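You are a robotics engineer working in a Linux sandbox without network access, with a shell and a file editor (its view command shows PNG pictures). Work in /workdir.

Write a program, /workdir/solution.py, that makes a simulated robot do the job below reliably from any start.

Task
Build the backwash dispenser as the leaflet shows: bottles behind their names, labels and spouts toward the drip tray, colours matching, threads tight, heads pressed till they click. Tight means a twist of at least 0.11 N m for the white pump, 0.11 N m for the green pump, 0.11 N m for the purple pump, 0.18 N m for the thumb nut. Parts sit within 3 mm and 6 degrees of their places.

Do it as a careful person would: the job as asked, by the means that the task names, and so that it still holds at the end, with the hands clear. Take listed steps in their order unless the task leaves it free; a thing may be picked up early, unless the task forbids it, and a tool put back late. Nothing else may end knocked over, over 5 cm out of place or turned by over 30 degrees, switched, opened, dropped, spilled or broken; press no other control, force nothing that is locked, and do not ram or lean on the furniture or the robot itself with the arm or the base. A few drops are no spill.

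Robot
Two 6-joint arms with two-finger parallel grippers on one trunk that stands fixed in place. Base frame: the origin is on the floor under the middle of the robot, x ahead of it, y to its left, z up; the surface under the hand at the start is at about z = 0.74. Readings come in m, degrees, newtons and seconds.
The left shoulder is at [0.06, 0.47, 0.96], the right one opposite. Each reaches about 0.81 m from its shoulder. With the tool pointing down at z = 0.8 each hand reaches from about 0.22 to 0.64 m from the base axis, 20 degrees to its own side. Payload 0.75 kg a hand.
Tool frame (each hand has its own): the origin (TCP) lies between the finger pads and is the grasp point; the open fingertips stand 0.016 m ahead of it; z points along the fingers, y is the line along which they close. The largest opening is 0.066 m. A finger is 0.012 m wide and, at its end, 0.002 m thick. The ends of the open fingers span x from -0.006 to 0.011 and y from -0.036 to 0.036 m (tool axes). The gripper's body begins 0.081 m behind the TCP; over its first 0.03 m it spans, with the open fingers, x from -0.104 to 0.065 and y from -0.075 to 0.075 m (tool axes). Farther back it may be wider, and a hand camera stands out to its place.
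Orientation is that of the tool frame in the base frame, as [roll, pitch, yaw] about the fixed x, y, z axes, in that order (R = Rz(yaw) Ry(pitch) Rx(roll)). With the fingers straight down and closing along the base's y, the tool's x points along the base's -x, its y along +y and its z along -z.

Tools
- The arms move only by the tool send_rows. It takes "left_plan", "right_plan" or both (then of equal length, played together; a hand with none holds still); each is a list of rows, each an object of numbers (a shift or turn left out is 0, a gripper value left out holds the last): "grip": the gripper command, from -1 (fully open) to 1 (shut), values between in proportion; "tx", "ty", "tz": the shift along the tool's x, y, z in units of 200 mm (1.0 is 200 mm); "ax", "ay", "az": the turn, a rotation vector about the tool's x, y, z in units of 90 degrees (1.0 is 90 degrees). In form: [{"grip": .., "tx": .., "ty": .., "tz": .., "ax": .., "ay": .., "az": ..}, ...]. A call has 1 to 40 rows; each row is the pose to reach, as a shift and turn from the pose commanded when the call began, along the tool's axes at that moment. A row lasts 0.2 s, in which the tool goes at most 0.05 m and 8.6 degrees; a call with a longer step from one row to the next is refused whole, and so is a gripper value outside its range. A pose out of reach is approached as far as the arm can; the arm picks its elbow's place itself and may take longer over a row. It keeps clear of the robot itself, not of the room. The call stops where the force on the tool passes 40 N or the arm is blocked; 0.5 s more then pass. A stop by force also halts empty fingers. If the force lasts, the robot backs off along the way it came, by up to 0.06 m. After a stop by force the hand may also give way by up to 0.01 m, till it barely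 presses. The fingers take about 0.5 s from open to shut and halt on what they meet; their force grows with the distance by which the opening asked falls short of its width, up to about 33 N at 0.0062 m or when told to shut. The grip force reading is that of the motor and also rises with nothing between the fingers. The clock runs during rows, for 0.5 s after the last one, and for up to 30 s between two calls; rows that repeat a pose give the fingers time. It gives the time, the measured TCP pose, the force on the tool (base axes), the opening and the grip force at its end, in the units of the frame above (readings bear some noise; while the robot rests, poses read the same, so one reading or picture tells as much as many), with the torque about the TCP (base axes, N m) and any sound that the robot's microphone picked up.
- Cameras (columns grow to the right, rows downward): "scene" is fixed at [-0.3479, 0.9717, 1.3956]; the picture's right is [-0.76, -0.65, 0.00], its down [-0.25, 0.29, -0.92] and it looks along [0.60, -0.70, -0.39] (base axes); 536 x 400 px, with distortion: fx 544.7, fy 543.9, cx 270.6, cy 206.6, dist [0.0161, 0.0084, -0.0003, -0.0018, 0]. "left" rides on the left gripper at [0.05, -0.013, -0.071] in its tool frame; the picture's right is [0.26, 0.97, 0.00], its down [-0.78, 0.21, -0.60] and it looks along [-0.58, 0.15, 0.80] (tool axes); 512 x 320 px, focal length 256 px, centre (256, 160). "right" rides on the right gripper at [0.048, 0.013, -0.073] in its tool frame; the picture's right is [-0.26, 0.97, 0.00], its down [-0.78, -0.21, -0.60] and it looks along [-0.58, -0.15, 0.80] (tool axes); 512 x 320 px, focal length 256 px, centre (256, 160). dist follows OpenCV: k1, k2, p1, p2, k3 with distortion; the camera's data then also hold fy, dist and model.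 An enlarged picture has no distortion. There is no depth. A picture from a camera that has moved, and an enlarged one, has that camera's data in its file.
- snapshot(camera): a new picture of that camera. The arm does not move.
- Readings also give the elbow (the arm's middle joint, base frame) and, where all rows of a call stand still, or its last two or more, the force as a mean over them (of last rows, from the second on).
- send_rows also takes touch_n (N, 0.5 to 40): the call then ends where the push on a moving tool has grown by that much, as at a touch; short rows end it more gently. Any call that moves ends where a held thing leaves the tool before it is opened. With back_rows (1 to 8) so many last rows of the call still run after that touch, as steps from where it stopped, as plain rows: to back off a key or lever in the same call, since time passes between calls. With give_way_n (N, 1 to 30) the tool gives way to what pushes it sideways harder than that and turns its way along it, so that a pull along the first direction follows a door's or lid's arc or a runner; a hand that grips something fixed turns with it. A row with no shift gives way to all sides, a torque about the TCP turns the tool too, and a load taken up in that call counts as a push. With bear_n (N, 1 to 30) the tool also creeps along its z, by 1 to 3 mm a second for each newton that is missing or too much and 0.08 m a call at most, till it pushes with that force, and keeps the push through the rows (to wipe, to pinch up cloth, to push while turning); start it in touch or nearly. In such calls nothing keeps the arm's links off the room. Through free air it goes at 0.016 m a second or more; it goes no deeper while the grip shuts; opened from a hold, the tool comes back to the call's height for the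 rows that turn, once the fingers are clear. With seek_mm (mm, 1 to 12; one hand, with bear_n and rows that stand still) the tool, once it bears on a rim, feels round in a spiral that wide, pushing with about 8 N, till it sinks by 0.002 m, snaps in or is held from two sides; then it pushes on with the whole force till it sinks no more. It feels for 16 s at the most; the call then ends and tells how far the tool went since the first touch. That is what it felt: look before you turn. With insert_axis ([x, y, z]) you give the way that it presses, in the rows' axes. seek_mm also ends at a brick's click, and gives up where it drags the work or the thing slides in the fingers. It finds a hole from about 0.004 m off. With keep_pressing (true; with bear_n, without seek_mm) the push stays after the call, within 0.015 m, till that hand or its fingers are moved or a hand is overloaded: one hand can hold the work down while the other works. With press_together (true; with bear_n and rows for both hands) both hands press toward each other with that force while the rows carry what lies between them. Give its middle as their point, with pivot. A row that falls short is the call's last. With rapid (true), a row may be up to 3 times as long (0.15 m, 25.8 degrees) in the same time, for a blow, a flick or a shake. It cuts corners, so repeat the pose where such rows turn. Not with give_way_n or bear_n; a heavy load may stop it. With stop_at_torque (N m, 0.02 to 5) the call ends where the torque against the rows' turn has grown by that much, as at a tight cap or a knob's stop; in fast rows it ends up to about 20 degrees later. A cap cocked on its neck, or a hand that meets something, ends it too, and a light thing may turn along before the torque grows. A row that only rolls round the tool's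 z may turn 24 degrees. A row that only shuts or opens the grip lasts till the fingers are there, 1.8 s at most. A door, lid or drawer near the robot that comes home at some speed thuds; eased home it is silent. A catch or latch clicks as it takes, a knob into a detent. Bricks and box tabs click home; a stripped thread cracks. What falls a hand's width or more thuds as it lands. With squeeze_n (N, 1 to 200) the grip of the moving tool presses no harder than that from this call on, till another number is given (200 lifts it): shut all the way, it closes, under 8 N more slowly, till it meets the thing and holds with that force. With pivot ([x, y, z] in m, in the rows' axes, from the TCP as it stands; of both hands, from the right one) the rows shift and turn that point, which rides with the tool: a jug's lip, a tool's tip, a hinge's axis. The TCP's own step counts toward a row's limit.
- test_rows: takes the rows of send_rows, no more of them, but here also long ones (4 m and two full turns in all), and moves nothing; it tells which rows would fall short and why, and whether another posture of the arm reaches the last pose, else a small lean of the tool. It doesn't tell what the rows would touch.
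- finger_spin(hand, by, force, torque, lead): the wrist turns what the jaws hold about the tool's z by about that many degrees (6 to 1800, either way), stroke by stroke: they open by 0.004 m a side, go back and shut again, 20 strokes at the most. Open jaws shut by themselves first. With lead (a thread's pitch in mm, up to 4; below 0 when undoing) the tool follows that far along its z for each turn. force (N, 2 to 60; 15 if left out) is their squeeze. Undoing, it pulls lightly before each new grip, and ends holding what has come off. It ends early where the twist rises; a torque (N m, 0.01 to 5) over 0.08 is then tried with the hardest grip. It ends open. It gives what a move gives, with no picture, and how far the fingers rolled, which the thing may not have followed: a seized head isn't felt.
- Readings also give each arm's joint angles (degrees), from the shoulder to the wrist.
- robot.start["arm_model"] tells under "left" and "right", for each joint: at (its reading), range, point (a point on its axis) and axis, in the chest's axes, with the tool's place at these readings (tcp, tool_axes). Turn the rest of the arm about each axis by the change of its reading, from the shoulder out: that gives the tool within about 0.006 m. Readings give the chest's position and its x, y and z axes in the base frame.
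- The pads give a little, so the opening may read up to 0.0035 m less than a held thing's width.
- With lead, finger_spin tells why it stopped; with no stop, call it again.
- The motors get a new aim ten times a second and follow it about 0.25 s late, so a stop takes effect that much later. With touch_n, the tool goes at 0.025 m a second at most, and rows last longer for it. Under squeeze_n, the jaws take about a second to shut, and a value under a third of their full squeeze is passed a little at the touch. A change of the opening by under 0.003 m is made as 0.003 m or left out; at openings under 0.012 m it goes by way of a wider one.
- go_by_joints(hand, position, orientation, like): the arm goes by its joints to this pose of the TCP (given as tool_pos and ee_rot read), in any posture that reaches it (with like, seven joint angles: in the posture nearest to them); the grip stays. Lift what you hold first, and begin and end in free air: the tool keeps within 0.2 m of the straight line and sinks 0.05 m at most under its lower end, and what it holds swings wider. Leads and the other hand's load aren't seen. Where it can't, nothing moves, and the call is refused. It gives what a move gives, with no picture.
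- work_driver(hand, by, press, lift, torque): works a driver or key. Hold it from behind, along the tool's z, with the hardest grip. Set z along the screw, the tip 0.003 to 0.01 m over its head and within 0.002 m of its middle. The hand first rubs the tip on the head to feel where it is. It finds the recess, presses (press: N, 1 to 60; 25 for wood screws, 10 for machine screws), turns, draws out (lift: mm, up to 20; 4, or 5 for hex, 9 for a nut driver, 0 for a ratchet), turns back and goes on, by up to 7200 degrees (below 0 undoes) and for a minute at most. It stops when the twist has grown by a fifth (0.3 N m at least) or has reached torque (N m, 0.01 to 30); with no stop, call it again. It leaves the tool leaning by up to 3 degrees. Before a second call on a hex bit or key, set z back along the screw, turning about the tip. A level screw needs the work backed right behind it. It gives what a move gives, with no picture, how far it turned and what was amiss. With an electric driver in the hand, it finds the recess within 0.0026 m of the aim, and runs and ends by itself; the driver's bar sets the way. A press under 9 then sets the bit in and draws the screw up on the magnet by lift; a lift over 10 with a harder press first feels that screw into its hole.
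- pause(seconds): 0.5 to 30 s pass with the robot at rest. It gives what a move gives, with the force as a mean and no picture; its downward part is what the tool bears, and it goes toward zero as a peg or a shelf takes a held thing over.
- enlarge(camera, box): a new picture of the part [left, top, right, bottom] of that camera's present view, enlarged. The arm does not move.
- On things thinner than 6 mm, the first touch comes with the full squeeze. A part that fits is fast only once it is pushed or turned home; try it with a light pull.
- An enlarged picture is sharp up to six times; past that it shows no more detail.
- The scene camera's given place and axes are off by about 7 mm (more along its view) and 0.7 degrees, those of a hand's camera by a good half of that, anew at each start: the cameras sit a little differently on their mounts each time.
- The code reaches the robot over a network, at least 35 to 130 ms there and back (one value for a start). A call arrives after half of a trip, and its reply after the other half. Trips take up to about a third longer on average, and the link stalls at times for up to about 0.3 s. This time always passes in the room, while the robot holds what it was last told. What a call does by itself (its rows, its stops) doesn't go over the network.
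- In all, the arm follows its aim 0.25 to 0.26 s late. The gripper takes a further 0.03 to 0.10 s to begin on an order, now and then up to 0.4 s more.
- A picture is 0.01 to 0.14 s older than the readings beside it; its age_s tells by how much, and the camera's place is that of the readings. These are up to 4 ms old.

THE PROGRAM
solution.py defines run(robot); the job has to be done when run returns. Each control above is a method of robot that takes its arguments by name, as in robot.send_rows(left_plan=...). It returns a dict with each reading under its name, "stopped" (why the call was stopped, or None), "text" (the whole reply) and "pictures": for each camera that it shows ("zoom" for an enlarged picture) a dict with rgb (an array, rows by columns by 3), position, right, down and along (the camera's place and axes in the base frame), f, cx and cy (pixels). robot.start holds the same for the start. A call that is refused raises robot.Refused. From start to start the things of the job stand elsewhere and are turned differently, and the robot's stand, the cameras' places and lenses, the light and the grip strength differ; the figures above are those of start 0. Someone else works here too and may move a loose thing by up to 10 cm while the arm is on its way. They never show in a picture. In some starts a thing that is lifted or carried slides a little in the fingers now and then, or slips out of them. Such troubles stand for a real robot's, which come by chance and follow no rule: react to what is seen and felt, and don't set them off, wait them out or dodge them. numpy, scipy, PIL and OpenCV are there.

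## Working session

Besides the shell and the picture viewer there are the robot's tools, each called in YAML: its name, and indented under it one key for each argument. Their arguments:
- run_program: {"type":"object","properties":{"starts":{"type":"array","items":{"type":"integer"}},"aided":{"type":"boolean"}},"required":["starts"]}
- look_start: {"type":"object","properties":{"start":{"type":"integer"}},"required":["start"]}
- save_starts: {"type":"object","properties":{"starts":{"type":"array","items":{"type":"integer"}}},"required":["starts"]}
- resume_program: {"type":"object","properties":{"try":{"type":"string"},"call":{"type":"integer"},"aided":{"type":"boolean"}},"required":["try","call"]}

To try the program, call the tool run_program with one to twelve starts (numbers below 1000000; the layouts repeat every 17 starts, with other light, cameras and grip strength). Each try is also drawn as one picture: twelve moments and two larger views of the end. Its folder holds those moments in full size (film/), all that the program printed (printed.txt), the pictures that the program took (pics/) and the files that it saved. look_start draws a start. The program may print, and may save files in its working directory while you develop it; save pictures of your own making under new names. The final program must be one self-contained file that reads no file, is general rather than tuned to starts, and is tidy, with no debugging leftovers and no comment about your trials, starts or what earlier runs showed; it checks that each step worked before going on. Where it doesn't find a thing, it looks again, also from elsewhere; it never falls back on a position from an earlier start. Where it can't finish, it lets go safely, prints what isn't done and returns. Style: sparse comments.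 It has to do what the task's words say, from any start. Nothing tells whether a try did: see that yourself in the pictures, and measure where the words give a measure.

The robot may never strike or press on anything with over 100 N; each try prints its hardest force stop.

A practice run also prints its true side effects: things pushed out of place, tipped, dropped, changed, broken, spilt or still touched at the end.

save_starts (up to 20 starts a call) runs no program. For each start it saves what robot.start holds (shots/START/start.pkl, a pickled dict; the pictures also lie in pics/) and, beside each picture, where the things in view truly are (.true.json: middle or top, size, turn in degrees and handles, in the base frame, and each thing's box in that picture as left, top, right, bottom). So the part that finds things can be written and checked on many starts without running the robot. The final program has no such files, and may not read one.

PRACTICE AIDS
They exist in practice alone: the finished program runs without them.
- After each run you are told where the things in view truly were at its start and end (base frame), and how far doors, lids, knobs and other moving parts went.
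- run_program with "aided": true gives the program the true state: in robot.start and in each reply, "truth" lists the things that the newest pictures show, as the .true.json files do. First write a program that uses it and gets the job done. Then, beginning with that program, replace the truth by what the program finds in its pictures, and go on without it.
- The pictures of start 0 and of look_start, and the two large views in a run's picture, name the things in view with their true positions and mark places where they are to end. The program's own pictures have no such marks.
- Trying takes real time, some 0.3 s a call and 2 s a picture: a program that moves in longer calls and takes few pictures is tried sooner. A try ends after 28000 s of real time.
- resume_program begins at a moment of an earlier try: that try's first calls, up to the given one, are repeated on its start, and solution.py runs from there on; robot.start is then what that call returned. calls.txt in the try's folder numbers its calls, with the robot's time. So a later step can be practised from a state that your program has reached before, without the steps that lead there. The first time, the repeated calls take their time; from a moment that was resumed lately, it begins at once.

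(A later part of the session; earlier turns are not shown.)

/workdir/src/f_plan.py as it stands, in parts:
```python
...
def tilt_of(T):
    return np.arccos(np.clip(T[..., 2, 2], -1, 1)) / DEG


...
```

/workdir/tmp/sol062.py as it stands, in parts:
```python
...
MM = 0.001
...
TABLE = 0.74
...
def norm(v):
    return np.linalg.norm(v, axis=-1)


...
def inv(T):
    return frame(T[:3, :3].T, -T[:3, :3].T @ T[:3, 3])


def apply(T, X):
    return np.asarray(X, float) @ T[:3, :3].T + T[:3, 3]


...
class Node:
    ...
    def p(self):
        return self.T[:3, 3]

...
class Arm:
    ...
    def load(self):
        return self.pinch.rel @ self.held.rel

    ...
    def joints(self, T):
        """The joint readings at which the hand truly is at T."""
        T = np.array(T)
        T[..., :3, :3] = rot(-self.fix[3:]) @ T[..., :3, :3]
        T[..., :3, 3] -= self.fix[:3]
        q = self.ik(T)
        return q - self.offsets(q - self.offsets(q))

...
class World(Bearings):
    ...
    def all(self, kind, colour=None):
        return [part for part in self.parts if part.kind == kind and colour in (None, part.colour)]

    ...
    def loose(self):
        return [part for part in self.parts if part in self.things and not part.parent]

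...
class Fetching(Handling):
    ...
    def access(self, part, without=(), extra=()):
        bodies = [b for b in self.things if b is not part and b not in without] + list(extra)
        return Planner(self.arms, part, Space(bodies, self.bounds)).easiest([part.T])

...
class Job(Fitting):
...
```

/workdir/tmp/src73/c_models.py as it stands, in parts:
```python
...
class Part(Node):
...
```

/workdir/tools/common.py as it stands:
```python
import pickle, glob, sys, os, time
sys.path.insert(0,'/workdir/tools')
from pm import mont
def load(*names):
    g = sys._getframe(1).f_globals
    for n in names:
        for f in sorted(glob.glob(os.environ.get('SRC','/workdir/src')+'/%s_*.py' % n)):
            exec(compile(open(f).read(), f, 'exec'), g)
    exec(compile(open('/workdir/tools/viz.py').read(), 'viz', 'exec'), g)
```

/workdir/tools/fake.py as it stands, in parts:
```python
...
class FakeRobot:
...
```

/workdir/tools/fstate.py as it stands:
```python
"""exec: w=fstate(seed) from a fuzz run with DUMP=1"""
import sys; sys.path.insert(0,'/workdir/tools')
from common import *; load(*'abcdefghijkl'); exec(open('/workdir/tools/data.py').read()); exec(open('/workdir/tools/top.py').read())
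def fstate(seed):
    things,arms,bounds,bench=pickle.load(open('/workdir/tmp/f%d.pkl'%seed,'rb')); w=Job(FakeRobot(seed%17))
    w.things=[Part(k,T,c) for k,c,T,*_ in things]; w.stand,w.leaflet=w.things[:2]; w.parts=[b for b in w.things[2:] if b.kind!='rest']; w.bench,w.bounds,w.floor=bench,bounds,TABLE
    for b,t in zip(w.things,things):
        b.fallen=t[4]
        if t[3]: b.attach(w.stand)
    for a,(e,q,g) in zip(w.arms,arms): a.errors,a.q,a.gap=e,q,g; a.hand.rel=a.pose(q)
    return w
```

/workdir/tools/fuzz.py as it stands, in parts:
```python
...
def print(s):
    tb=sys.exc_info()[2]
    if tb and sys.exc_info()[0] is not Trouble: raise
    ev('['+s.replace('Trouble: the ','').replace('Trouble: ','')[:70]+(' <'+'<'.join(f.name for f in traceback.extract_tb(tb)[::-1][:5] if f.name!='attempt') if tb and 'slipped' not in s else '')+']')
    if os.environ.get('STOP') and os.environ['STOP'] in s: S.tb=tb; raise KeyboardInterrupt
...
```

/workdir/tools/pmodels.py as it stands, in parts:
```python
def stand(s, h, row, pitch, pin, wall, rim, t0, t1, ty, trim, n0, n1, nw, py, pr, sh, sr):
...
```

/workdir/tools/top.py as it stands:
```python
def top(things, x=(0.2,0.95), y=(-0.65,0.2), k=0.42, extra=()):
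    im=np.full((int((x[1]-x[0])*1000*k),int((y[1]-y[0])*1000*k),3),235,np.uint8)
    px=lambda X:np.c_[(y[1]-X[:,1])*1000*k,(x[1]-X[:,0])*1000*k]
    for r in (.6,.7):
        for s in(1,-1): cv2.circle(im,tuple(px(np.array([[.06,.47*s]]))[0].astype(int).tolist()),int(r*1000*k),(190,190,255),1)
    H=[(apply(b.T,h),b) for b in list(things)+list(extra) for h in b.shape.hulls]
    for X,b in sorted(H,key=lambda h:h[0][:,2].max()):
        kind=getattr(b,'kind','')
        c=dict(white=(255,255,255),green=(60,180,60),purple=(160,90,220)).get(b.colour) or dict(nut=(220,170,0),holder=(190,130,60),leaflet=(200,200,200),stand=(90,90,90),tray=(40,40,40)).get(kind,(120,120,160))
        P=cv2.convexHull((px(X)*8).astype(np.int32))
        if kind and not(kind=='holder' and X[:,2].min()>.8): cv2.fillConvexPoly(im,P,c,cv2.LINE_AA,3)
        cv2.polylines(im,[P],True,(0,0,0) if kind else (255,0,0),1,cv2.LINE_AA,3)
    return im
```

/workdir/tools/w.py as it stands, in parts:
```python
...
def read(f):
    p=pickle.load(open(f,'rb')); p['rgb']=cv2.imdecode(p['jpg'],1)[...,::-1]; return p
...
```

```bash
cd /workdir && sed -n 95,130p src/c_models.py && cat > tmp/m77.py <<'EOF'
exec(open('/workdir/tools/fstate.py').read())
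D=pickle.load(open('/workdir/keep/s341.pkl','rb'))
def stage(k):
    w=Job(FakeRobot(341))
    w.things=[Part(kd,T,c) for kd,c,T in D['stages'][k]]; w.stand,w.leaflet=w.things[:2]; w.parts=[b for b in w.things[2:] if b.kind!='rest']
    w.bench=w.stand.T; w.bounds=w.stand.p[1]-.62,w.stand.p[1]+.7; w.floor=TABLE
    for a,e in zip(w.arms,D['errors']): a.errors=e
    return w
if __name__=='__main__':
    s=pickle.load(open('/workdir/shots/341/start.pkl','rb'))
    print([j['range'] for j in s['arm_model']['right']['joints']] if 'joints' in s['arm_model']['right'] else s['arm_model']['right'])
    for k in range(3):
        w=stage(k); p=w.all('pump','purple')[0]; h=w.all('holder')[0]
        print(k,[(b,(b.p/MM).round()) for b in w.things][:3])
        tip=apply(p.T,np.array([0,0,-.088])); print(' tip',tip.round(3),norm((tip-w.arms[1].shoulder)[:2]), norm((p.p-w.arms[1].shoulder)[:2]))
        for wo in ([],[b for b in w.loose() if b is not h],w.loose()):
            c,H=w.access(p,wo); print('  ',len(wo),c, H and (w.arms[1].joints(H.T).round(), round(180-tilt_of(H.T)), (inv(p.T)@H.T)[:3,3].round(3)))
EOF
python3 tmp/m77.py
```

```text
    s.ring(0, 10.9, up=-1)
    s.rod((-12.5, 0, 15.1), (-39, 0, 15.1), 3.05)
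    s.rod((-39, 0, 15.1), (-44.5, 0, 11.5), 3.05)


def pump_shape(s):
    s.paint(OWN, pm(7), pm(7), 11)
    s.paint(WHITE, 0, 0, (-15, -25, -55, -80))
    s.drum(0, 19, 16.7)
    s.ring(19.4, 16.7, up=1, radius=1.1)
    s.ring(0, 16.7, up=-1)
    s.drum(19.4, 29.3, 6.8)
    s.ring(29.3, 6.8, up=1)
    s.drum(29.3, 39.7, 4.1)
    s.ring(40.1, 4.1, up=1, radius=0.7)
    s.drum(-24, 0, 7.55)
    s.drum(-36, -24, 2.7, 7.55)
    s.drum(-98, -36, 2.7)
    s.ring(-99, 2.7, up=-1, radius=1.5)


def holder_shape(s):
    s.paint(WOOD, pm(11), pm(31), 109)
    s.paint(WOOD, 0, pm(91), (35, 80))
    s.block(pm(35), pm(95), (0, 9.3), weight=0.6)
    s.block(pm(21.8), pm(94.3), (105.2, 113))
    for y in (pm(3.7, -90.6), pm(3.7, 90.6)):
        s.box(pm(21.8), y, (9.3, 105.2))
        s.uprights(pm(21.8), y, (9.3, 105.2))
    for y in (-62, 0, 62):
        s.ring(113, 8.3, (0, y))


def rest_shape(s):
    s.box(pm(8), pm(105), (0, 12))
    for y in (-99, 99):
{'at': [53.65, 24.85, 0.0, 70.35, 0.11, 86.18, 53.31], 'range': [[-175.0, 175.0], [-104.0, 70.0], [0.0, 0.0], [2.0, 178.0], [-175.0, 175.0], [-105.0, 126.0], [-175.0, 175.0]], 'point': [[0.06, -0.47, -0.0481], [0.06, -0.47, 0.0], [0.06, -0.47, 0.0], [0.1668, -0.3249, 0.2472], [0.2848, -0.1645, 0.2291], [0.3438, -0.0843, 0.22], [0.3422, -0.0862, 0.1153]], 'axis': [[0.0, 0.0, 1.0], [-0.8054, 0.5927, 0.0], [0.0, 0.0, 0.0], [-0.8054, 0.5927, 0.0], [0.5903, 0.8021, -0.0906], [-0.8053, 0.5929, 0.0019], [-0.0158, -0.0182, -0.9997]], 'slides': [False, False, False, False, False, False, False], 'tcp': [0.3408, -0.088, 0.0203], 'tool_axes': [[-0.9999, -0.0047, 0.0151], [-0.005, 0.9998, -0.0182], [-0.015, -0.0182, -0.9997]]}
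0 [(stand, array([590., 100., 740.])), (leaflet, array([786., 156., 746.])), (holder, array([ 703., -187.,  740.]))]
 tip [ 0.75 -0.28  0.74] 0.7144900382546647 0.7273247954763437
   0 inf None
   5 inf None
   6 7.670900475307448 (array([21., 64., 45., 10., 28., 14.]), 43, array([-0.02,  0.01,  0.01]))
1 [(stand, array([590., 100., 740.])), (leaflet, array([786., 156., 746.])), (purple head, array([ 615., -185.,  740.]))]
 tip [ 0.74 -0.29  0.74] 0.7051664249681143 0.7105647662434554
   0 inf None
   5 inf None
   6 4.913576183021447 (array([19., 61., 51., 19., 28.,  1.]), 41, array([-0.02,  0.01,  0.01]))
2 [(stand, array([590., 100., 740.])), (leaflet, array([786., 156., 746.])), (purple head, array([ 615., -185.,  740.]))]
 tip [ 0.78 -0.3   0.75] 0.7381128761328885 0.794183113473269
   0 inf None
   5 inf None
   6 inf None
```

```bash
cd /workdir && cat exp/web.py && cat exp/full.py && cat exp/spies.py | cut -c1-200 && cat src/l_job.py
```

```text
# practice only: picks the bar by its holes, with growing lean
D.most = 6
_usable = usable_grasps; D.lean = None
def usable_grasps(kind):
    U = _usable(kind)
    if kind != 'bar' or D.lean is None: return U
    k = (U[1] == WEB); G, wd, gap, cost = [c[k] for c in U]
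    return [G, wd, gap, cost + np.abs(180 - tilt_of(G) - D.lean)]
def move_bar(w, lean):
    bar, = w.all('bar'); D.lean = lean; w.rough.add(bar)
    w.set_aside(bar, ())
    w.inspect(bar); log('PRINT moved', lean, ps(bar.T), truth_of(bar))
def agenda(w):
    yield 'finding', w.explore
    for lean in (None, 15, 25, 35): yield 'bar', lambda lean=lean: move_bar(w, lean)
Job.agenda = agenda
import builtins
def print(*a):
    log('PRINT', *a)
    if sys.exc_info()[0] and not issubclass(sys.exc_info()[0], Trouble): log(traceback.format_exc())
    if sys.exc_info()[0]:
        log(' < '.join(f.name for f in traceback.extract_tb(sys.exc_info()[2])[::-1] if f.name != 'g'))
        D.troubles += 1
        if D.troubles > D.most: raise SystemExit('too many troubles')
D.troubles, D.most = 0, 7
_persist = Job.persist
def persist(self, step, *a):
    name = getattr(step, '__name__', '')
    r = _persist(self, step, *a)
    log('STEP', name, a if a and isinstance(a[0], Part) else '', r, a and isinstance(a[0], Part) and truth_of(a[0]), 'clock', self.link.reading['clock'], 'real %.0f' % (time.time() - D.t0)); checkpoint(self)
    return r
Job.persist = persist
@guarded
def run(robot):
    D.w = Job(robot); D.w.build()
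spy(Handling, 'track', lambda r, w, arm, part, *a: (bool(r), part, '%.2f %.0f' % w.note[:2], tw(w.note[2]), tw(w.note[3])))
spy(Handling, 'measure', lambda r, w, arm, *a: ('%.2f %.0f' % (r, w.note[0]), tw(w.note[1]), 'sd', tw(w.note[2]), 'gap %.1f' % arm.gap, arm.force))
spy(Handling, 'find_stand', lambda r, w, arm: (arm, '%.2f' % w.note[0], tw(w.note[1]), ps(w.stand.T)))
spy(Handling, 'take', lambda r, w, p, m: (r, p, 'gap %.1f of %.1f' % (m.arm.gap, m.width), tw(twist(inv(p.T @ m.grasp) @ m.arm.hand.T))))
spy(Fetching, 'plan', lambda m, w, p, *a: m and '==== %s %s cost %.1f %s grasp %s lean %.0f/%.0f q %s %s' % (p, m.arm, m.cost, 'relay' if m.then else 'direct', ps(m.grasp), 180 - tilt_of(p.T @ m.grasp
spy(World, 'discover', lambda r, w, arm, wide: (arm, wide.n, w.missing()))
spy(World, 'recheck', lambda r, w, part, *a: (r, part, part in w.rough, ps(part.T)))
spy(Fetching, 'drag', lambda r, w, h, goal: (ps(h.T), ps(goal)))
def true_off(part):
    """truth of the part in the true stand's axes"""
    T = [t for t in D.truth.values() if kind_of(t['name']) == part.kind and part.colour in (None, colour_of(t['name'])) and t['n'] > D.n - 5]
    if not T or 'dispenser stand' not in D.truth: return ''
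    t = min(T, key=lambda t: norm(t['centre'] - part.middle)); S = D.truth['dispenser stand']
    P = frame(D.w.stand.T, (*S['centre'][:2], TABLE)) @ inv(D.w.stand.T) @ part.T
    return 'err %s tilt %s' % (((apply(P, part.shape.middle) - t['centre']) / MM).round(1), t['tilt'])
spy(Job, 'sight', lambda f, w, arm, part, seat, *a: '%s sc %.2f F %s %s' % (w.off(part, seat.T), f, arm.force, true_off(part)))
_edge = Arm.edge
def edge(self, T, scale, point):
    r = _edge(self, T, scale, point); m = -self.miss(getattr(self, 'final', T), point)
    D.edges and log('   e', (m / margins(1, 1)).round(1), self.taut[:3].round(1), self.force)
    return r
Arm.edge = edge
_sink = Arm.sink
def sink(self, T, *a, **k):
    self.final = T; r = _sink(self, T, *a, **k); del self.final; log('sink', r, (-self.miss(T, a[1]) / margins(1, 1)).round(1), self.force); return r
Arm.sink = sink
spy(Arm, 'wiggle', lambda r, a, T, point, *b, **k: ((-a.miss(T, point) / margins(1, 1)).round(1), a.force))
def START(): return int(os.getcwd().split("start")[-1]) if "start" in os.getcwd() else 0
def truth_of(part):
    T = [t for t in D.w.link.reading.get('truth') or [] if kind_of(t['name']) == part.kind]
    t = min(T, key=lambda t: norm(t['centre'] - part.middle)) if T else None
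    return t and (t['centre'], t['foot_top_z'], t['yaw'], t['tilt'])
spy(Handling, 'find_hand', lambda f, w, arm, *a, **k: (tw(w.note), ' '.join('%s %.2f/%.0f' % (b.kind, f.score(b), s) for b, s in f.seen.items() if s > 8)))
spy(Job, 'wrench', lambda r, w, p: (p, r[0], 'lean %.0f' % (180 - tilt_of(r[1])), r[2], r[0].joints(shift(*p.p) @ r[1]).round(), r[0].joints(shift(*p.p) @ turn(EZ, -r[2]) @ r[1]).round()))
_swing = Job.swing
def swing(w, arm, H, axis, start, end, *a, **k):
    r = _swing(w, arm, H, axis, start, end, *a, **k)
    if end < start: log('stroke', end, k.get('stop_at_torque'), bool(r), 'tz %.2f went %.0f' % (arm.torque[2], yaw_of(arm.hand.T @ inv(H))), (apply(inv(w.stand.T), axis) / MM).round(1), arm.gap)
    return r
Job.swing = swing
spy(Job, 'examine', lambda r, w, p: (r, p))
spy(Handling, 'haul', lambda r, w, arm, T, *a: (tw(arm.miss(T, (0, 0, 0))), arm.force, arm.gap))


# ---------------------------------------------------------------- the job

MOST_TOW = 0.04, 12       # how far the stand may be drawn and turned


def dispenser_shape(s):
    s.box(pm(26, ROW), pm(144), (0, 170))


class Job(Fitting):
    def __init__(self, robot):
        super().__init__(robot)
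        self.fitted = []

    def post_grasp(self, arm, step):
        post = apply(self.stand.T, (ROW * MM, arm.side * POST * MM, 0.05))
        here, there, best = self.space(), self.space(*self.assembly()), (np.inf, None)
        for aside, lean in itertools.product(range(-40, 41, 10), range(45, 81, 5)):
            H = shift(*post) @ pinch((0, 0, 0), pointing(heading(post - arm.shoulder) + aside, lean), 6)
            cost = here.way_out(arm, H, 28)[0] + there.way_out(arm, shift(*step) @ H, 28)[0] + abs(aside) / 100
            best = min(best, (cost, H), key=lambda b: b[0])
        return best[1]

    def best_stand(self, effort):
        """The pose near its first one in which the stand makes for the least effort."""
        home, best = self.stand.T, (effort(), None)
        for share, turned in itertools.product((0.5, 1), (0, -0.5, 0.5, -1, 1)):
            self.stand.T = shift(-share * MOST_TOW[0]) @ self.bench @ turn(EZ, share * turned * MOST_TOW[1])
            hit = [b for b in self.things if b not in self.assembly() and overlap(b, self.stand) > -6]
            cost = 2 + share + abs(turned) + len(hit)
            if cost < best[0] and self.stand.p[0] < home[0, 3] and all(b.kind in SMALL for b in hit):
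                best = min(best, (cost + effort(), self.stand.T), key=lambda b: b[0])
        self.stand.T = home
        return best[1]

    def tow(self, effort):
        """Draws the stand a few centimetres nearer, post by post, if that spares much effort."""
        goal = Node(self.best_stand(effort), None, self.stand.shape)
        if goal.rel is None:
            return
        for part in self.loose():
            if overlap(part, goal) > -6:
                self.set_aside(part, [goal])
        self.draw_stand(goal)

    def draw_stand(self, goal):
        for arm in self.arms * 2:
            post, pivot = [np.array([ROW, side * POST, 0]) * MM for side in (arm.side, -arm.side)]
            step = apply(goal.T, post) - apply(self.stand.T, post)
            H = self.post_grasp(arm, step) if step[0] < -0.012 else None
            if H is not None:
                self.reach_for(arm, None, H, 28)
                arm.settle(H, margins(1.5, 2), tries=3)
                arm.grip(0)
                if arm.gap > 8:
                    start, post, pivot = arm.hand.p, *apply(self.stand.T, [post, pivot])
                    self.haul(arm, shift(*step[:2]) @ arm.hand.T)
                    went = (arm.hand.p - start) * (1, 1, 0)
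                    self.stand.T = shift(*went) @ about(post, align(post - pivot, post + went - pivot)) @ self.stand.T
                arm.grip(28, rows=2)
                self.withdraw(arm, None)
                self.watch(arm, apply(self.stand.T, self.stand.shape.corners))

    def clear_stand(self):
        """Moves what lies on the stand or would be shut in behind the dispenser."""
        dispenser = Node(np.eye(4), self.stand, built(dispenser_shape))
        self.regain()
        for part in self.loose():
            def effort(*extra):
                return self.access(part, self.loose(), extra)[0]
            if part.kind in SMALL and effort() > 12:
                self.tow(effort)
            if part.kind in SMALL and (overlap(part, self.stand) > -3 or effort(dispenser) > effort() + 2):
                self.set_aside(part, [dispenser])

    def stretch(self):
        """How awkward the bar and the pumps will be to fit."""
        move = self.plan(*self.all('bar'))
        far = [min(norm((self.place(pump)[:3, 3] - arm.shoulder)[:2]) for arm in self.arms) for pump in self.all('pump')]
        return (move.cost if move else 50) + max(max(far) - 0.69, 0) / 0.007

    def return_holder(self):
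        while self.holder_trail:
            holder, = self.all('holder')
            self.inspect(holder)
            self.drag(holder, self.holder_trail[-1])
            self.holder_trail.pop()

    def free_hand(self, arm):
        """After a trouble: puts back what the hand still holds, and backs off."""
        part = arm.held
        if part and part.kind != 'holder' and arm.empty:
            self.release(arm).fallen = True
            for bottle in self.all('bottle') if part.kind not in SMALL else ():
                bottle.fallen |= bottle in self.fitted and norm((bottle.p - part.middle)[:2]) < part.shape.radius + 0.06
            if self.depth_in_seat(part):
                part.T = shift(z=(self.place(part) - part.T)[2, 3] + 6 * MM * (part.kind in SMALL)) @ part.T
            else:
                self.lose(part)
        elif part and part.kind != 'holder':
            self.attempt(self.lift, arm, self.depth_in_seat(part) + 0.005)
            return self.lay_down(arm, *arm.origin)
        elif part:
            self.rough.add(self.release(arm))
        elif arm.gap < WIDEST - 3:
            arm.grip(arm.gap + LET_GO, rows=2)
        if arm.gap < WIDEST - 3 or self.space().hand_room(arm, arm.hand.T, WIDEST) < 10:
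            self.withdraw(arm, part)

    def make_room(self, part, done):
        room = footprint(done, done.T) + footprint(done, self.place(done))
        if part in self.things and max(overlap(part, b) for b in room) > -8:
            self.set_aside(part, room)

    def refit(self, part):
        """Puts back what a mishap with this part has moved out of its seat."""
        for done in self.fitted:
            if done.fallen and done.parent and not self.examine(done):
                self.make_room(part, done)
                self.recheck(done)
        for done in self.fitted:
            if not done.parent:
                self.regain()
                self.make_room(part, done)
                self.install(done)

    def fit(self, part):
        self.refit(part)
        try:
            self.install(part)
        except Trouble:
            if part.kind == 'grid' and not any(arm.held and arm.empty for arm in self.arms):
                self.all('tray')[0].fallen = True       # it may have caught on the grid
            raise
        self.fitted.append(part)

    def attempt(self, step, *arguments):
        try:
            step(*arguments)
            return True
        except Exception as trouble:
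            print(f'Trouble: {trouble}.')
            return False

    def persist(self, step, *arguments):
        """Does a step, and does it again after a trouble; tells whether it got done."""
        for _ in range(7):
            if self.attempt(step, *arguments):
                return True
            if not all(any(self.attempt(self.free_hand, arm) for _ in range(3)) for arm in self.arms):
                break
        return False

    def agenda(self):
        """The steps in the leaflet's order."""
        yield 'finding the parts', self.explore
        yield 'clearing the stand', self.clear_stand
        for kind in RISE:
            parts = sorted(self.all(kind), key=lambda b: b.colour != 'green' if kind in SMALL else norm(b.p - self.stand.p))
            for part in parts:
                yield f'fitting the {part}', self.fit, part
                if kind == 'pump':
                    yield f'tightening the {part}', self.screw, part
                if kind == 'head':
                    yield f'pressing the {part} home', self.push_home, part
                    yield f'aiming the {part}', self.aim, part
            if kind == 'bottle':
                yield 'drawing the stand within reach', self.tow, self.stretch
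            for part in parts if kind == 'nut' else ():
                yield 'tightening a nut', self.screw, part
        for head in self.all('head'):
            yield f'checking the {head}', self.review, head

    def review(self, head):
        """Looks once more at a head, which the work on its neighbours may have moved."""
        if not self.examine(head):
            raise Trouble(f'the {head} is off its place')
        self.aim(head)

    def rest(self):
        for arm in self.arms:
            self.go(arm, arm.parking)

    def build(self):
        for name, *step in self.agenda():
            if not self.persist(*step):
                print(f'Not done: {name}, and the steps after it.')
                break
        if not self.persist(self.return_holder):
            print('Not done: putting the holder back.')
        self.persist(self.rest)


def run(robot):
    cv2.setNumThreads(1)
    Job(robot).build()
```

```bash
cd /workdir && sed -n 140,330p src/e_arm.py
```

```text
    def send(self, poses, gap=None, **options):
        """Plays commanded poses; gives the reason if the robot stopped short."""
        poses = [T for A, B in zip([self.command] + poses, poses) for T in steps(A, B, 48, 8.3)]
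        for i in range(0, len(poses), 40):
            rows = [dict(zip(('tx', 'ty', 'tz', 'ax', 'ay', 'az'),
                             (twist(inv(self.command) @ T) / np.repeat([0.2, np.pi / 2], 3)).round(7).tolist()))
                    for T in poses[i:i + 40]]
            if gap is not None:
                rows[0]['grip'] = float(np.clip(1 - 2 * gap / WIDEST, -1, 1))
            reply = self.link.call('send_rows', **{self.name + '_plan': rows}, **options)
            stopped = reply['stopped']
            self.command = poses[i:i + 40][-1]
            if not stopped and 'out of reach' in reply['text']:
                stopped, self.astray = 'out of reach', True
            if stopped:
                self.rest_here()
            if self.held and gap is None and self.empty:
                raise Trouble(f'the {self.held} slipped out')
            if stopped:
                return stopped

    def grip(self, gap, squeeze=200, rows=1):
        self.send([self.command] * rows, gap, squeeze_n=squeeze)

    def follow(self, way, speed=1.0, free=True, rest=0, **options):
        """Goes through joint readings, leading each joint by what friction and weight take off it."""
        aims, last = [self.ik(self.command)], self.q
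        learning = min(0.4 + np.abs(way[-1] - last).max() / 15, 1)
        for q in way:
            self.taut = np.clip(self.taut + (q - last) / 0.12, -1, 1)
            aims.append(q + self.bias + self.taut * PLAY)
            last = q
        aims = np.array(aims)
        s = np.linspace(0, len(way), 4 * len(way) + int(np.abs(np.diff(aims, axis=0)).sum() / 3) + 1)

        def at(s):
            return [self.fk(q) for q in np.array([np.interp(s, range(len(aims)), a) for a in aims.T]).T]
        fine = at(s)
        d = np.array([twist(inv(A) @ B) for A, B in zip(fine, fine[1:])])
        time = np.r_[0, np.cumsum(np.maximum(norm(d[:, :3]) / 0.04, norm(d[:, 3:]) / (7.5 * DEG)))]
        n = int(time[-1] / speed) + 1
        pace = np.r_[0.35, 0.7, np.ones(n - 2), 0.7, 0.35] if n > 3 else np.ones(n)
        poses = at(np.interp(np.cumsum(pace) / pace.sum() * time[-1], time, s))
        stopped = self.send(poses[:-1] + [fine[-1]] * (1 + rest), **options)
        if free and not stopped:
            self.bias += learning * (np.clip(aims[-1] - self.q - self.taut * PLAY, -4, 4) - self.bias)
        return stopped

    def relax(self):
        """Takes the strain off whatever the hand holds."""
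        self.bias, self.taut = SAG.copy(), np.zeros(6)
        self.follow([self.q], 0.3, free=False)

    def slide(self, T, speed=0.25, via=(), **options):
        way = self.joints([S for A, B in zip([self.hand.T, *via], [*via, T]) for S in steps(A, B, 8, 4)])
        if np.abs(np.diff(np.vstack([self.q, way]), axis=0)).max() > 45 or way[:, 2].min() < 20:
            raise Trouble(f'the {self.name} arm cannot get there')
        stopped = self.follow(way, speed, **options)
        self.rebase()
        return stopped

    def miss(self, T, point):
        """What takes the hand to T: the shift of a point of it and a turn, in the room's axes."""
        H = self.hand.T
        return np.r_[apply(T, point) - apply(H, point), rvec(T[:3, :3] @ H[:3, :3].T)]

    def jacobian(self, point):
        return np.array([self.miss(self.pose(self.q + 0.01 * d), point) / 0.01 for d in np.eye(6)]).T

    def edge(self, T, scale, point):
        """One short step toward T that spares joints which would first have to take up their play."""
        miss, J, best = self.miss(T, point) / scale, self.jacobian(point) / scale[:, None], None
        for use in itertools.product((0, 1), repeat=3):
            use = np.r_[use, 1, 1, 1]
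            A = J * use
            step = np.linalg.solve(A.T @ A + 0.02 * np.eye(6), A.T @ miss)
            doubt = use * (0.05 + 0.15 * PLAY * (1 - self.taut * np.sign(step)))
            cost = ((miss - A @ step) ** 2).sum() + ((J * doubt) ** 2).sum()
            if best is None or cost < best[0]:
                best = cost, step
        return self.follow([self.q + best[1]])

    def settle(self, T, scale, point=(0, 0, 0), tries=5):
        for _ in range(tries):
            if np.abs(self.miss(T, point) / scale).max() < 1 or self.edge(T, scale, point):
                break
        return np.abs(self.miss(T, point) / scale).max() < 1

    def sink(self, T, scale, point, step=3 * MM, patience=4):
        """Lowers the hand to T in short steps, keeping it right over T; tells whether nothing held it up."""
        lowest, stalled, bias = np.inf, 0, self.bias.copy()
        while stalled <= patience:
            miss = self.miss(T, point)
            height = -miss[2]
            if height < 0.8 * MM:
                return True
            stalled += 1
            if height < lowest - 0.3 * step:
                lowest, stalled, bias = height, 0, self.bias.copy()
            down = step if np.abs(miss / scale)[:2].max() < 1.5 else 0.4 * step
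            if self.edge(shift(z=max(height - down, -MM)) @ T, scale, point):
                break
        self.bias = bias
        return False

    def wiggle(self, T, point, force, radius=0.0, yaw=0.0, rows=36):
        """Presses straight down while the hand spirals round the upright through T, and comes back to it."""
        J, scale, miss = self.jacobian(point), margins(0.3, (1.5, 1.5, 0.2)), self.miss(T, point) * (1, 1, 0, 1, 1, 1)
        steer = np.linalg.pinv(J / scale[:, None] * (1, 0, 1, 1, 1, 1), 1e-3) / scale
        poses, last = [], self.q
        for k in range(1, rows + 1):
            reach = radius * MM * np.interp(k / rows, (0, 0.85, 1), (0.2, 1, 0))
            d = reach * np.cos(0.7 * k), reach * np.sin(0.7 * k), 0, 0, 0, yaw * DEG * np.sin(k * 4 * np.pi / rows)
            q = self.q + steer @ (miss + d) - J[2] * force * min(k / 3, 1) / STIFF
            self.taut, last = np.clip(self.taut + (q - last) / 0.12, -1, 1), q
            poses.append(self.fk(q + self.bias + self.taut * PLAY))
        return self.send(poses)

    def reset(self, q):
        """Goes by the joints, so that the wrist is bent the usual way and the command is within reach."""
        T = self.fk(q)
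        like = np.insert(q * (-self.side, 1, 1, -self.side, 1, -self.side), 2, 0)
        self.link.call('go_by_joints', hand=self.name, position=T[:3, 3].tolist(), like=like.tolist(),
                       orientation=Rotation.from_matrix(T[:3, :3]).as_euler('xyz', degrees=True).tolist())
        self.astray = False
        self.rest_here()

    def map_view(self, wide):
        u = np.mgrid[4:wide.size[0]:8, 4:wide.size[1]:8].transpose(1, 2, 0)
        X = self.camera.p + 0.3 * wide.rays(u.reshape(-1, 2))
        free = ~hidden(self.camera.p, X, [self.fingers], grow=1.5 * MM).reshape(u.shape[:2])
        self.view = free & wide.inside(u, 10), wide.f / 8, wide.centre / 8

    def sees(self, c):
        """Whether points, given in the camera's axes, show in the picture past the open fingers."""
        free, f, centre = self.view
        u = np.clip(c[..., :2] / np.maximum(c[..., 2:], 1e-4) * f + centre, 0, np.array(free.shape) - 1).astype(int)
        return free[u[..., 0], u[..., 1]]

    def picture(self, box=None):
        if box is not None:
            reply = self.link.call('enlarge', camera=self.name, box=[int(v) for v in box])
            return Picture(reply['pictures']['zoom'], self.camera)
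        wide = Picture(self.link.call('snapshot', camera=self.name)['pictures'][self.name], self.camera)
        if self.casts:
            wide.classify(np.median(self.casts, axis=0))
        return wide

    def enlarge(self, wide, X, most=4.0):
        """A closer picture of the points X, in a list; none if they fill the wide one."""
        u = np.clip(wide.project(X), 0, wide.size)
        share = max((np.ptp(u, axis=0) / wide.size).max() + 0.06, 1 / most)
        if share > 0.75:
            return []
        half = share * wide.size / 2
        middle = np.clip((u.min(0) + u.max(0)) / 2, half, wide.size - half)
        return [self.picture([*middle - half, *middle + half])]


class Link:
    def __init__(self, robot):
        self.robot, self.reading, self.heard = robot, dict(robot.start), ''
        self.arms = [Arm(self, 'left'), Arm(self, 'right')]

    def call(self, name, **arguments):
        try:
            reply = getattr(self.robot, name)(**arguments)
        except self.robot.Refused as refusal:
            raise Trouble(f'{name} was refused: {refusal}')
        self.reading.update({key: value for key, value in reply.items() if key != 'pictures'})
        self.heard += str(reply.get('heard') or '')
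        for arm in self.arms:
            arm.update()
        return reply
```

```bash
cd /workdir && cat tools/build.sh && ls src exp && cat src/*dev* 2>/dev/null | cut -c1-220 | head -80; python3 - <<'EOF'
import json
for t in json.load(open('/workdir/shots/341/pics/000_scene.true.json'))['things'] if isinstance(json.load(open('/workdir/shots/341/pics/000_scene.true.json')),dict) else json.load(open('/workdir/shots/341/pics/000_scene.true.json')): print(t)
EOF
```

```text
#!/bin/bash
# build.sh            -> final solution.py
# build.sh x.py ...   -> sources + dev harness + experiment files
cd /workdir
if [ $# = 0 ]; then cat src/[a-z]_*.py | grep -v 'self.note = ' > solution.py; else cat src/[a-z]_*.py exp/dev.py "$@" > solution.py; fi
python -c "import ast;ast.parse(open('solution.py').read())" && wc -l solution.py
exp:
bardrop.py
dev.py
drops.py
e1.py
e10.py
e11.py
e12.py
e13.py
e14.py
e15.py
e2.py
e3.py
e4.py
e5.py
e6.py
e7.py
e8.py
e9.py
early.py
full.py
labels.py
r158.py
r176.py
spies.py
swap.py
trayout.py
upto.py
web.py

src:
a_math.py
b_shape.py
base0.py
c_models.py
d_fit.py
e_arm.py
f_plan.py
g_world.py
h_find.py
i_hands.py
j_clear.py
k_fit.py
l_job.py
{'name': 'shampoo refill bottle', 'centre': [0.517, 0.447, 0.802], 'size': [0.052, 0.052, 0.124], 'yaw': -103.0, 'tilt': 0, 'foot_top_z': [0.74, 0.864], 'box': [163, 246, 215, 341]}
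{'name': 'conditioner refill bottle', 'centre': [0.425, 0.418, 0.802], 'size': [0.052, 0.052, 0.124], 'yaw': -135.0, 'tilt': 0, 'foot_top_z': [0.74, 0.864], 'box': [235, 246, 282, 340]}
{'name': 'toner refill bottle', 'centre': [0.468, 0.329, 0.802], 'size': [0.052, 0.052, 0.124], 'yaw': -51.0, 'tilt': 0, 'foot_top_z': [0.74, 0.864], 'box': [229, 217, 269, 294]}
{'name': 'locking bar', 'centre': [0.606, 0.432, 0.758], 'size': [0.288, 0.042, 0.008], 'yaw': -86.0, 'tilt': 0, 'foot_top_z': [0.754, 0.762], 'box': [71, 255, 177, 369]}
{'name': 'drip tray', 'centre': [0.444, -0.038, 0.749], 'size': [0.21, 0.046, 0.018], 'yaw': -86.0, 'tilt': 0, 'foot_top_z': [0.74, 0.758], 'box': [293, 188, 326, 230]}
{'name': 'drip grid', 'centre': [0.394, 0.212, 0.755], 'size': [0.202, 0.038, 0.03], 'yaw': -84.0, 'tilt': 0, 'foot_top_z': [0.74, 0.77], 'box': [291, 233, 325, 295]}
{'name': 'white pump', 'centre': [0.421, -0.257, 0.752], 'size': [0.034, 0.034, 0.139], 'yaw': -41.0, 'tilt': 82, 'foot_top_z': [0.726, 0.779], 'box': [320, 172, 355, 185]}
{'name': 'white pump head', 'centre': [0.587, -0.234, 0.749], 'size': [0.026, 0.059, 0.019], 'yaw': -75.0, 'tilt': 0, 'foot_top_z': [0.74, 0.759], 'box': [262, 170, 286, 178]}
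{'name': 'green pump', 'centre': [0.442, 0.061, 0.761], 'size': [0.034, 0.034, 0.139], 'yaw': -6.0, 'tilt': 90, 'foot_top_z': [0.74, 0.782], 'box': [290, 203, 316, 232]}
{'name': 'green pump head', 'centre': [0.568, -0.397, 0.749], 'size': [0.026, 0.059, 0.019], 'yaw': 81.0, 'tilt': 0, 'foot_top_z': [0.74, 0.759], 'box': [284, 155, 304, 163]}
{'name': 'purple pump', 'centre': [0.742, -0.227, 0.759], 'size': [0.034, 0.034, 0.139], 'yaw': -81.0, 'tilt': 76, 'foot_top_z': [0.726, 0.792]}
{'name': 'purple pump head', 'centre': [0.596, -0.179, 0.749], 'size': [0.026, 0.059, 0.019], 'yaw': -99.0, 'tilt': 0, 'foot_top_z': [0.74, 0.759], 'box': [253, 175, 276, 185]}
{'name': 'thumb nut', 'centre': [0.469, -0.178, 0.748], 'size': [0.027, 0.027, 0.017], 'yaw': 158.0, 'tilt': 0, 'foot_top_z': [0.74, 0.757], 'box': [306, 181, 318, 188]}
{'name': 'thumb nut', 'centre': [0.47, -0.368, 0.748], 'size': [0.027, 0.027, 0.017], 'yaw': -144.0, 'tilt': 0, 'foot_top_z': [0.74, 0.757], 'box': [320, 160, 330, 168]}
{'name': 'dispenser stand', 'centre': [0.588, 0.102, 0.804], 'size': [0.292, 0.152, 0.128], 'yaw': -88.0, 'tilt': 0, 'foot_top_z': [0.74, 0.868], 'box': [165, 150, 280, 261]}
{'name': 'pump holder', 'centre': [0.702, -0.184, 0.796], 'size': [0.19, 0.07, 0.113], 'yaw': -86.0, 'tilt': 0, 'foot_top_z': [0.74, 0.853], 'box': [201, 129, 247, 193]}
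```

```bash
cd /workdir && cat exp/dev.py | cut -c1-220; cat tools/o.sh; cat tools/fuzz.py | cut -c1-200 | head -120
```

```text
# ======================================================================== DEV HARNESS
import pickle, sys, time, traceback, os, builtins
np.set_printoptions(precision=2, suppress=True, linewidth=200)
cv2.setNumThreads(1)
class D: f = None; n = 0; truth = {}; calls = []; w = None; t0 = 0; save = True; edges = False
def log(*a):
    if D.f is None: D.f = open('out.txt', 'w', buffering=1)
    builtins.print('[%d]' % D.n, *a, file=D.f)
def ps(T): return '%s yaw %.1f tilt %.1f' % ((T[:3, 3] / MM).round(1), yaw_of(T), tilt_of(T))
def tw(d): return '%s mm %s deg' % ((d[:3] / MM).round(2), (d[3:] / DEG).round(2))
def kind_of(name):
    for k in ('holder', 'head', 'pump', 'stand', 'bottle', 'tray', 'grid', 'nut'):
        if k in name: return k
    return 'bar' if name == 'locking bar' else None
def colour_of(name):
    return dict(white='white', green='green', purple='purple', shampoo='white', conditioner='green', toner='purple').get(name.split()[0])
def true_pose(t):
    k = kind_of(t['name']); T = flat(*t['centre'][:2], t['foot_top_z'][0], t['yaw'] + 90)
    return T @ shift(0.0165) if k == 'head' else T
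def note_truth(L):
    for t in L or []:
        key = t['name']
        if 'nut' in key:
            old = [k for k in D.truth if 'nut' in k and norm(np.subtract(D.truth[k]['centre'], t['centre'])) < 0.02]
            key = old[0] if old else 'thumb nut %d' % len(D.truth)
        D.truth[key] = dict(t, n=D.n)
Arm.force = property(lambda a: np.array(a.link.reading[a.name + '_contact_force'], float))
_call = Link.call
def call(self, name, **a):
    D.n += 1
    cmd = {arm.name: [arm.ik(arm.command @ untwist(np.array([r.get(k, 0) for k in ('tx', 'ty', 'tz', 'ax', 'ay', 'az')]) * np.repeat([0.2, np.pi / 2], 3))) for r in a[arm.name + '_plan']] for arm in self.arms if arm.name
    r = _call(self, name, **a)
    note_truth(r.get('truth'))
    D.calls.append(dict(n=D.n, name=name, cmd=cmd, q={arm.name: arm.q for arm in self.arms}, opt={k: (len(v) if 'plan' in k else v) for k, v in a.items()}, **{k: v for k, v in r.items() if k not in ('pictures', 'truth')}
    if r.get('stopped') or r.get('heard'): log('   *', name, (r.get('stopped') or '')[:90], r.get('heard'))
    return r
Link.call = call
def state():
    return [(b.kind, b.colour, b.T) for b in D.w.things]
_picture = Arm.picture
def picture(self, box=None):
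    p = _picture(self, box); p.n = D.n
    if D.save:
        pickle.dump(dict(jpg=cv2.imencode('.jpg', p.rgb[..., ::-1], [cv2.IMWRITE_JPEG_QUALITY, 97, cv2.IMWRITE_JPEG_SAMPLING_FACTOR, cv2.IMWRITE_JPEG_SAMPLING_FACTOR_444])[1], f=p.f, cx=p.centre[0] + .5, cy=p.centre[1] +
            arm=self.name, q=self.q, gap=self.gap, H=self.hand.T, mount=self.camera.rel, things=state(), truth=self.link.reading.get('truth'),
            held=self.held and D.w.things.index(self.held)), open('p%05d%s.pkl' % (D.n, 'w' if box is None else 'z'), 'wb'))
    return p
Arm.picture = picture
def spy(cls, name, show=lambda r, *a, **k: r):
    f = getattr(cls, name)
    def g(*a, **k):
        r = f(*a, **k); log(name, show(r, *a, **k)); return r
    g.__name__ = name; setattr(cls, name, g)
def guarded(main):
    def run(robot):
        D.t0 = time.time(); note_truth(robot.start.get('truth'))
        try: main(robot)
        except BaseException: log(traceback.format_exc()); builtins.print(traceback.format_exc().splitlines()[-1])
        log('end: real %.0f s, cpu %.0f s, clock %s' % (time.time() - D.t0, time.process_time(), D.calls and D.calls[-1].get('clock')))
        pickle.dump(dict(calls=D.calls, truth=D.truth), open('log.pkl', 'wb'))
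    return run
def checkpoint(w):
    """state to go on from with resume_program (call number in the file name)"""
    nodes = w.things + [p for p in w.parts if p not in w.things]
    def ref(n): return None if n is None else nodes.index(n) if n in nodes else 'left' if n is w.arms[0].pinch else 'right'
    S = dict(nodes=[(b.kind, b.shape is SHAPES['labelled'], ref(b.parent), {k: v for k, v in vars(b).items() if k not in ('shape', 'parent')}) for b in nodes],
             things=len(w.things), parts=[nodes.index(p) for p in w.parts], world={k: getattr(w, k) for k in ('bench', 'bounds', 'floor')}, truth=D.truth, n=D.n,
             pinch=[a.pinch.rel for a in w.arms], extra={k: getattr(w, k) for k in ('holder_trail',) if hasattr(w, k)}, parked=[a.name for a in w.parked], reading={k: v for k, v in w.link.reading.items() if k not in ('pi
             arms=[(ref(a.held), a.camera.rel, {k: v for k, v in vars(a).items() if k not in ('link', 'held') and not isinstance(v, Node)}) for a in w.arms])
    pickle.dump(S, open('state%05d.pkl' % D.n, 'wb')); log('checkpoint', D.n)
def restore(cls, robot, file=None):
    fresh = file is None
    if fresh: file = '/workdir/states/%s.pkl' % os.getcwd().split('start')[-1]
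    S = pickle.load(open(file, 'rb'))
    class R:
        start = dict(S['reading'], pictures=pickle.load(open('/workdir/shots/0/start.pkl', 'rb'))['pictures'])
        def __getattr__(self, k): return getattr(robot, k)
    w = D.w = cls(robot if fresh else R()); nodes = [Part(k[0], np.eye(4)) for k in S['nodes']]
    def deref(r): return None if r is None else nodes[r] if isinstance(r, int) else w.arms[r == 'right'].pinch
    for b, (kind, lab, parent, v) in zip(nodes, S['nodes']):
        vars(b).update(v); b.parent = deref(parent)
        if lab: b.shape = SHAPES['labelled']
    w.things, w.parts = nodes[:S['things']], [nodes[i] for i in S['parts']]; w.stand, w.leaflet = nodes[:2]; w.names.parent = w.stand
    vars(w).update(S['world']); w.parked = [a for a in w.arms if a.name in S['parked']]; D.truth, D.n = S['truth'], S['n']
    vars(w).update(S.get('extra', {}))
    for a, T in zip(w.arms, S.get('pinch', [])): a.pinch.rel = T
    for a, (held, mount, v) in zip(w.arms, S['arms']):
        if fresh: v = {k: v[k] for k in ('errors', 'casts', 'view', 'bias')}; w.parked = []; D.n = 0
        vars(a).update(v); a.camera.rel = mount; a.held = deref(held); a.update()
    for a in w.arms if fresh else (): w.travel(a, a.parking); a.reset(a.q); w.parked = list(w.arms)
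    return w
#!/bin/bash
# o.sh run start [from] [to] [pattern]: compact log
awk -v a=${3:-0} -v b=${4:-999999} '{ if (match($0,/^\[[0-9]+\]/)) n=substr($0,2,RLENGTH-2)+0; if (n>=a && n<=b) print }' /workdir/runs/0$1_start$2/out.txt | grep -E "${5:-.}" | sed "s/  */ /g; s/\[ /[/g; s/ \]/]/g; s/'//g; s/array//" | cut -c1-${W:-170}
"""fuzz.py slips seeds...: the whole Job on a kinematic robot with perfect sight"""
import sys,traceback,builtins; sys.path.insert(0,'/workdir/tools')
from common import *; load(*'abcdefghijkl'); exec(open('/workdir/tools/data.py').read()); exec(open('/workdir/tools/top.py').read())
class S: pass
def ev(s):
    if os.environ.get("STOPEV") and os.environ["STOPEV"] in s: raise KeyboardInterrupt
    if not S.log or S.log[-1]!=s: S.log.append(s)
    if os.environ.get('V'): builtins.print(s,flush=True)
def print(s):
    tb=sys.exc_info()[2]
    if tb and sys.exc_info()[0] is not Trouble: raise
    ev('['+s.replace('Trouble: the ','').replace('Trouble: ','')[:70]+(' <'+'<'.join(f.name for f in traceback.extract_tb(tb)[::-1][:5] if f.name!='attempt') if tb and 'slipped' not in s else '')+']')
    if os.environ.get('STOP') and os.environ['STOP'] in s: S.tb=tb; raise KeyboardInterrupt
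def short(p): return p.kind[:3]+(p.colour or ' ')[0].strip().upper()
def free_at(r,skip=()):
    return S.w.inland(r.middle)>.02 and max(overlap(r,b) for b in S.real.values() if b is not r and b.kind not in skip)<0
def fall(part):
    r=S.real[part]; r.attach(None); T=r.T; h=apply(T,r.shape.corners)[:,2].min()-TABLE; m=r.middle; r.fallen=True
    if norm((r.p-S.w.place(part)[:3,3])[:2])<.005 and tilt_of(T)<6: r.T=min(S.w.goals(part),key=lambda G:norm(rvec(inv(G)@T))); r.attach(S.w.stand); return
    for k in range(500):
        R=restings(r); R=R[:2] if r.kind=='pump' else R[1:] if r.kind=='bar' else R
        low=h<.06 and r.kind!='pump' and tilt_of(T)<25 and S.rng.random()<.7
        r.T=flat(*m[:2]+S.rng.normal(0,.005+.2*h+k*.0005,2),TABLE,yaw_of(T)+S.rng.normal(0,10+k if low or r.kind in('tray','grid','bar') else 200))@R[0 if low else S.rng.integers(len(R))]
        if free_at(r): break
        if r.kind not in ('tray','grid','bar') and free_at(r,['stand']) and (np.abs(apply(inv(S.w.stand.T),r.middle)[:2])<(.06,.11)).all():
            r.T=shift(z=.021)@r.T
            if free_at(r): break
    ev('DROP %s %s t%.0f'%(short(part),(r.middle*1000).round().astype(int),tilt_of(r.T)))
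class Bot(FakeRobot):
    def setup(s,w): s.q={a:a.parking.copy() for a in w.arms}; s.cmd={a:a.fk(a.parking+SAG) for a in w.arms}; s.gap={a:66. for a in w.arms}; s.hand={a:Node(a.pose(a.parking)) for a in w.arms}; s.t=0
    def reply(s,stopped=None,text=''):
        r=dict(stopped=stopped,text=text); s.t+=.6
        if s.t>6000: raise RuntimeError('endless')
        for a,q in s.q.items():
            T=a.fk(q); r.update({a.name+'_'+k:v for k,v in dict(tool_pos=T[:3,3],ee_rot=Rotation.from_matrix(T[:3,:3]).as_euler('xyz',degrees=True),finger_gap=s.gap[a]*MM,contact_force=(0,0,0),wrist_t
        return r
    def go_by_joints(s,hand,position,orientation,like):
        a=S.w.arms[hand=='right']; s.q[a]=a.ik(frame(Rotation.from_euler('xyz',orientation,degrees=True).as_matrix(),position)); s.cmd[a]=a.fk(s.q[a]+SAG); s.hand[a].rel=a.pose(s.q[a]); return s.reply
    def send_rows(s,left_plan=None,right_plan=None,**o):
        w=S.w; a=w.arms[left_plan is None]; rows=left_plan or right_plan; C=s.cmd[a]; text=''; stack=[f.name for f in traceback.extract_stack()]
        held=a.held and S.real[a.held].parent is s.hand[a] and S.real[a.held]
        if 'grip' in rows[0]:
            g=(1-rows[0]['grip'])*33
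            if g<s.gap[a] and 'reach_for' not in stack:
                P=np.array([(x,y,z) for x in(-1,3.5,8) for z in(-10,0,4,8,12,15)+(24.5,)*(s.gap[a]==32) for y in np.arange(-s.gap[a]/2,s.gap[a]/2,.3)]); X=apply(s.hand[a].T,P*MM)
                y=P[np.any([b.shape.distance(apply(inv(b.T),X))<=0 for b in S.real.values() if norm(b.middle-X[0])<b.shape.radius+.07]+[X[:,0]<0],axis=0),1]
                if len(y): g=max(g,S.width-1 if 'take' in stack else np.ptp(y)-.5)
            s.gap[a]=g
        for row in rows:
            T=s.cmd[a]=C@untwist(np.array([row[k] for k in('tx','ty','tz','ax','ay','az')])*np.repeat([.2,np.pi/2],3)); q=a.ik(T); s.t+=.2
            if norm((a.fk(q)-T)[:3,3])>.001 or q[1]>70 or q[4]>125 or np.abs(q-SAG-s.q[a]).max()>100: text='out of reach'; ev('reach%s'%q.round()); break
            q=np.clip(s.q[a],q-SAG-PLAY,q-SAG+PLAY); moved=np.abs(q-s.q[a]).max()
            for k in (.25,.5,.75,1) if held and held.kind!='holder' and ('travel' in stack or 'lift' in stack) else ():
                s.hand[a].rel=a.pose(s.q[a]+k*(q-s.q[a]))
                for b in S.real.values():
                    if b is not held and norm(b.middle-held.middle)<b.shape.radius+held.shape.radius:
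                        P=apply(inv(b.T)@held.T,held.shape.points); P=P[((P>b.shape.lo)&(P<b.shape.hi)).all(1)]
                        if len(P) and b.shape.distance(P).min()<-2*MM: ev('HIT2 %s by %s in %s'%(short(b),short(held),'<'.join([n for n in stack[::-1] if n not in('send_rows','call','send','follow','g
            s.q[a]=q; H=s.hand[a].rel=a.pose(s.q[a])
            for shape,X in [(hand_shape(round(s.gap[a]),a.side),H)]+([(held.shape,held.T)] if held and 'travel' in stack else []):
                for b in S.real.values():
                    if b is not held and not('swing' in stack and norm(b.p-H[:3,3])<.03) and not(b is w.stand and 'haul' in stack) and norm(b.middle-apply(X,shape.middle))<b.shape.radius+shape.radius:
                        P=apply(inv(X)@b.T,b.shape.points); P=P[((P>shape.lo)&(P<shape.hi)).all(1)]
                        if len(P) and shape.distance(P).min()<-2*MM: ev('HIT %s in %s'%(short(b),'<'.join([n for n in stack[::-1] if n not in('send_rows','call','send','follow','grip','slide')][:3])))
            if 'travel' in stack and apply(H,hand_shape(round(s.gap[a]),a.side).corners)[:,2].min()<TABLE: ev('HIT table')
            if held and held.kind!='holder' and moved>.3 and ('travel' in stack or 'lift' in stack):
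                if S.rng.random()<S.slips/420: fall(a.held); s.gap[a]=0; return s.reply('the held thing left the tool')
                if S.rng.random()<max(S.slips,1)/420: P=shift(PAD*MM,0,.008); held.rel=P@untwist(S.rng.normal(0,1,6)*margins((3,0,3),(0,6,0)))@inv(P)@held.rel; ev('slide')
        return s.reply('torque' if 'stop_at_torque' in o and S.rng.random()<.6 else None,text)
class Pic:
    def __init__(s,a): s.camera=a.camera; s.a=a
    def local(s,X): return apply(inv(s.camera.T),X)
    def share(s,r):
        X=apply(r.T,r.shape.points[::5]); X=X[X[:,2]>np.percentile(X[:,2],40)-1e-6]
        return (s.a.sees(s.local(X))&~hidden(s.camera.p,X,[b for b in S.real.values() if b is not r])&(norm(X-s.camera.p)<.55)).mean()
Arm.picture=lambda a,box=None:Pic(a)
def noisy(T,mm=.7): return shift(*S.rng.normal(0,mm*MM,2))@T@turn(EZ,S.rng.normal(0,mm/2))
class Sim(Job):
    def calibrate(w): pass
    def discover(w,arm,wide):
        for p in w.missing():
            if wide.share(S.real[p])>(.45 if p.kind in('holder','bar') else .6) and S.rng.random()<.8:
                p.T=noisy(S.real[p].T,2); w.things.append(p); w.rough.discard(p)
                if p.kind=='bottle': p.T=p.T@turn(EZ,90*S.rng.integers(4))
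        w.read_labels(wide)
    def locate(w,arm,wide,p,poses,reach):
        ok=wide.share(S.real[p])>.5 and norm(S.real[p].middle-p.middle)<reach*MM and angle(p.T[:3,2],S.real[p].T[:3,2])<15
        if ok: w.copy(p,2); w.rough.discard(p)
        return ok
    def copy(w,p,mm): p.T=noisy(min([S.real[p].T@turn(EZ,a) for a in range(0,360,dict(bottle=90,head=360).get(p.kind,180))],key=lambda T:norm(rvec(inv(T)@p.T))),mm)
    def read_labels(w,wide):
        for b in w.all('bottle'):
            r=S.real[b]
            if b in w.things and b.shape is not SHAPES['labelled'] and norm(b.middle-r.middle)<.01:
                for face in range(4):
                    X,n=w.label(b,face)
                    if (wide.a.sees(wide.local(X))&~hidden(wide.camera.p,X,w.bodies(b))).mean()>.4 and unit(wide.camera.p-X.mean(0))@n>.22:
                        if -n@r.T[:3,0]>.9: b.colour,b.faces,b.shape=r.colour,{face},SHAPES['labelled']
                        elif len(b.faces)>1: b.faces.discard(face)
                if len(b.faces)==1: b.T,b.faces=b.T@turn(EZ,90*b.faces.pop()),{0}
        u=[b for b in w.all('bottle') if not b.colour]
        if len(u)==1: u[0].colour=S.real[u[0]].colour
    def track(w,arm,p,reach):
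        ok=norm(S.real[p].middle-p.middle)<(reach+3)*MM and angle(p.T[:3,2],S.real[p].T[:3,2])<12
        if ok: w.copy(p,.3)
        return ok
    def take(w,p,m):
        S.width=m.width; r=S.real[p]
        if m.cost>9 or m.then or os.environ.get('V'): ev('%s:%s%.0f%s'%(short(p),m.arm.name[0].upper(),m.cost,'>'*bool(m.then)))
        if S.rng.random()<.05 and p.kind not in('holder','bar') and not r.parent and r.middle[2]<.81:
            T=r.T
            for _ in range(30):
                r.T=shift(*S.rng.uniform(-.07,.07,2))@T
                if free_at(r): ev('MOVE %s %s'%(short(p),(r.middle*1000).round().astype(int))); break
            else: r.T=T
        return Job.take(w,p,m)
    def hold(w,arm,p):
        Job.hold(w,arm,p); r=S.real[p]
        for b in S.real.values():
            if p.kind=='holder' and b is not r and rides(b,r): b.attach(r)
```

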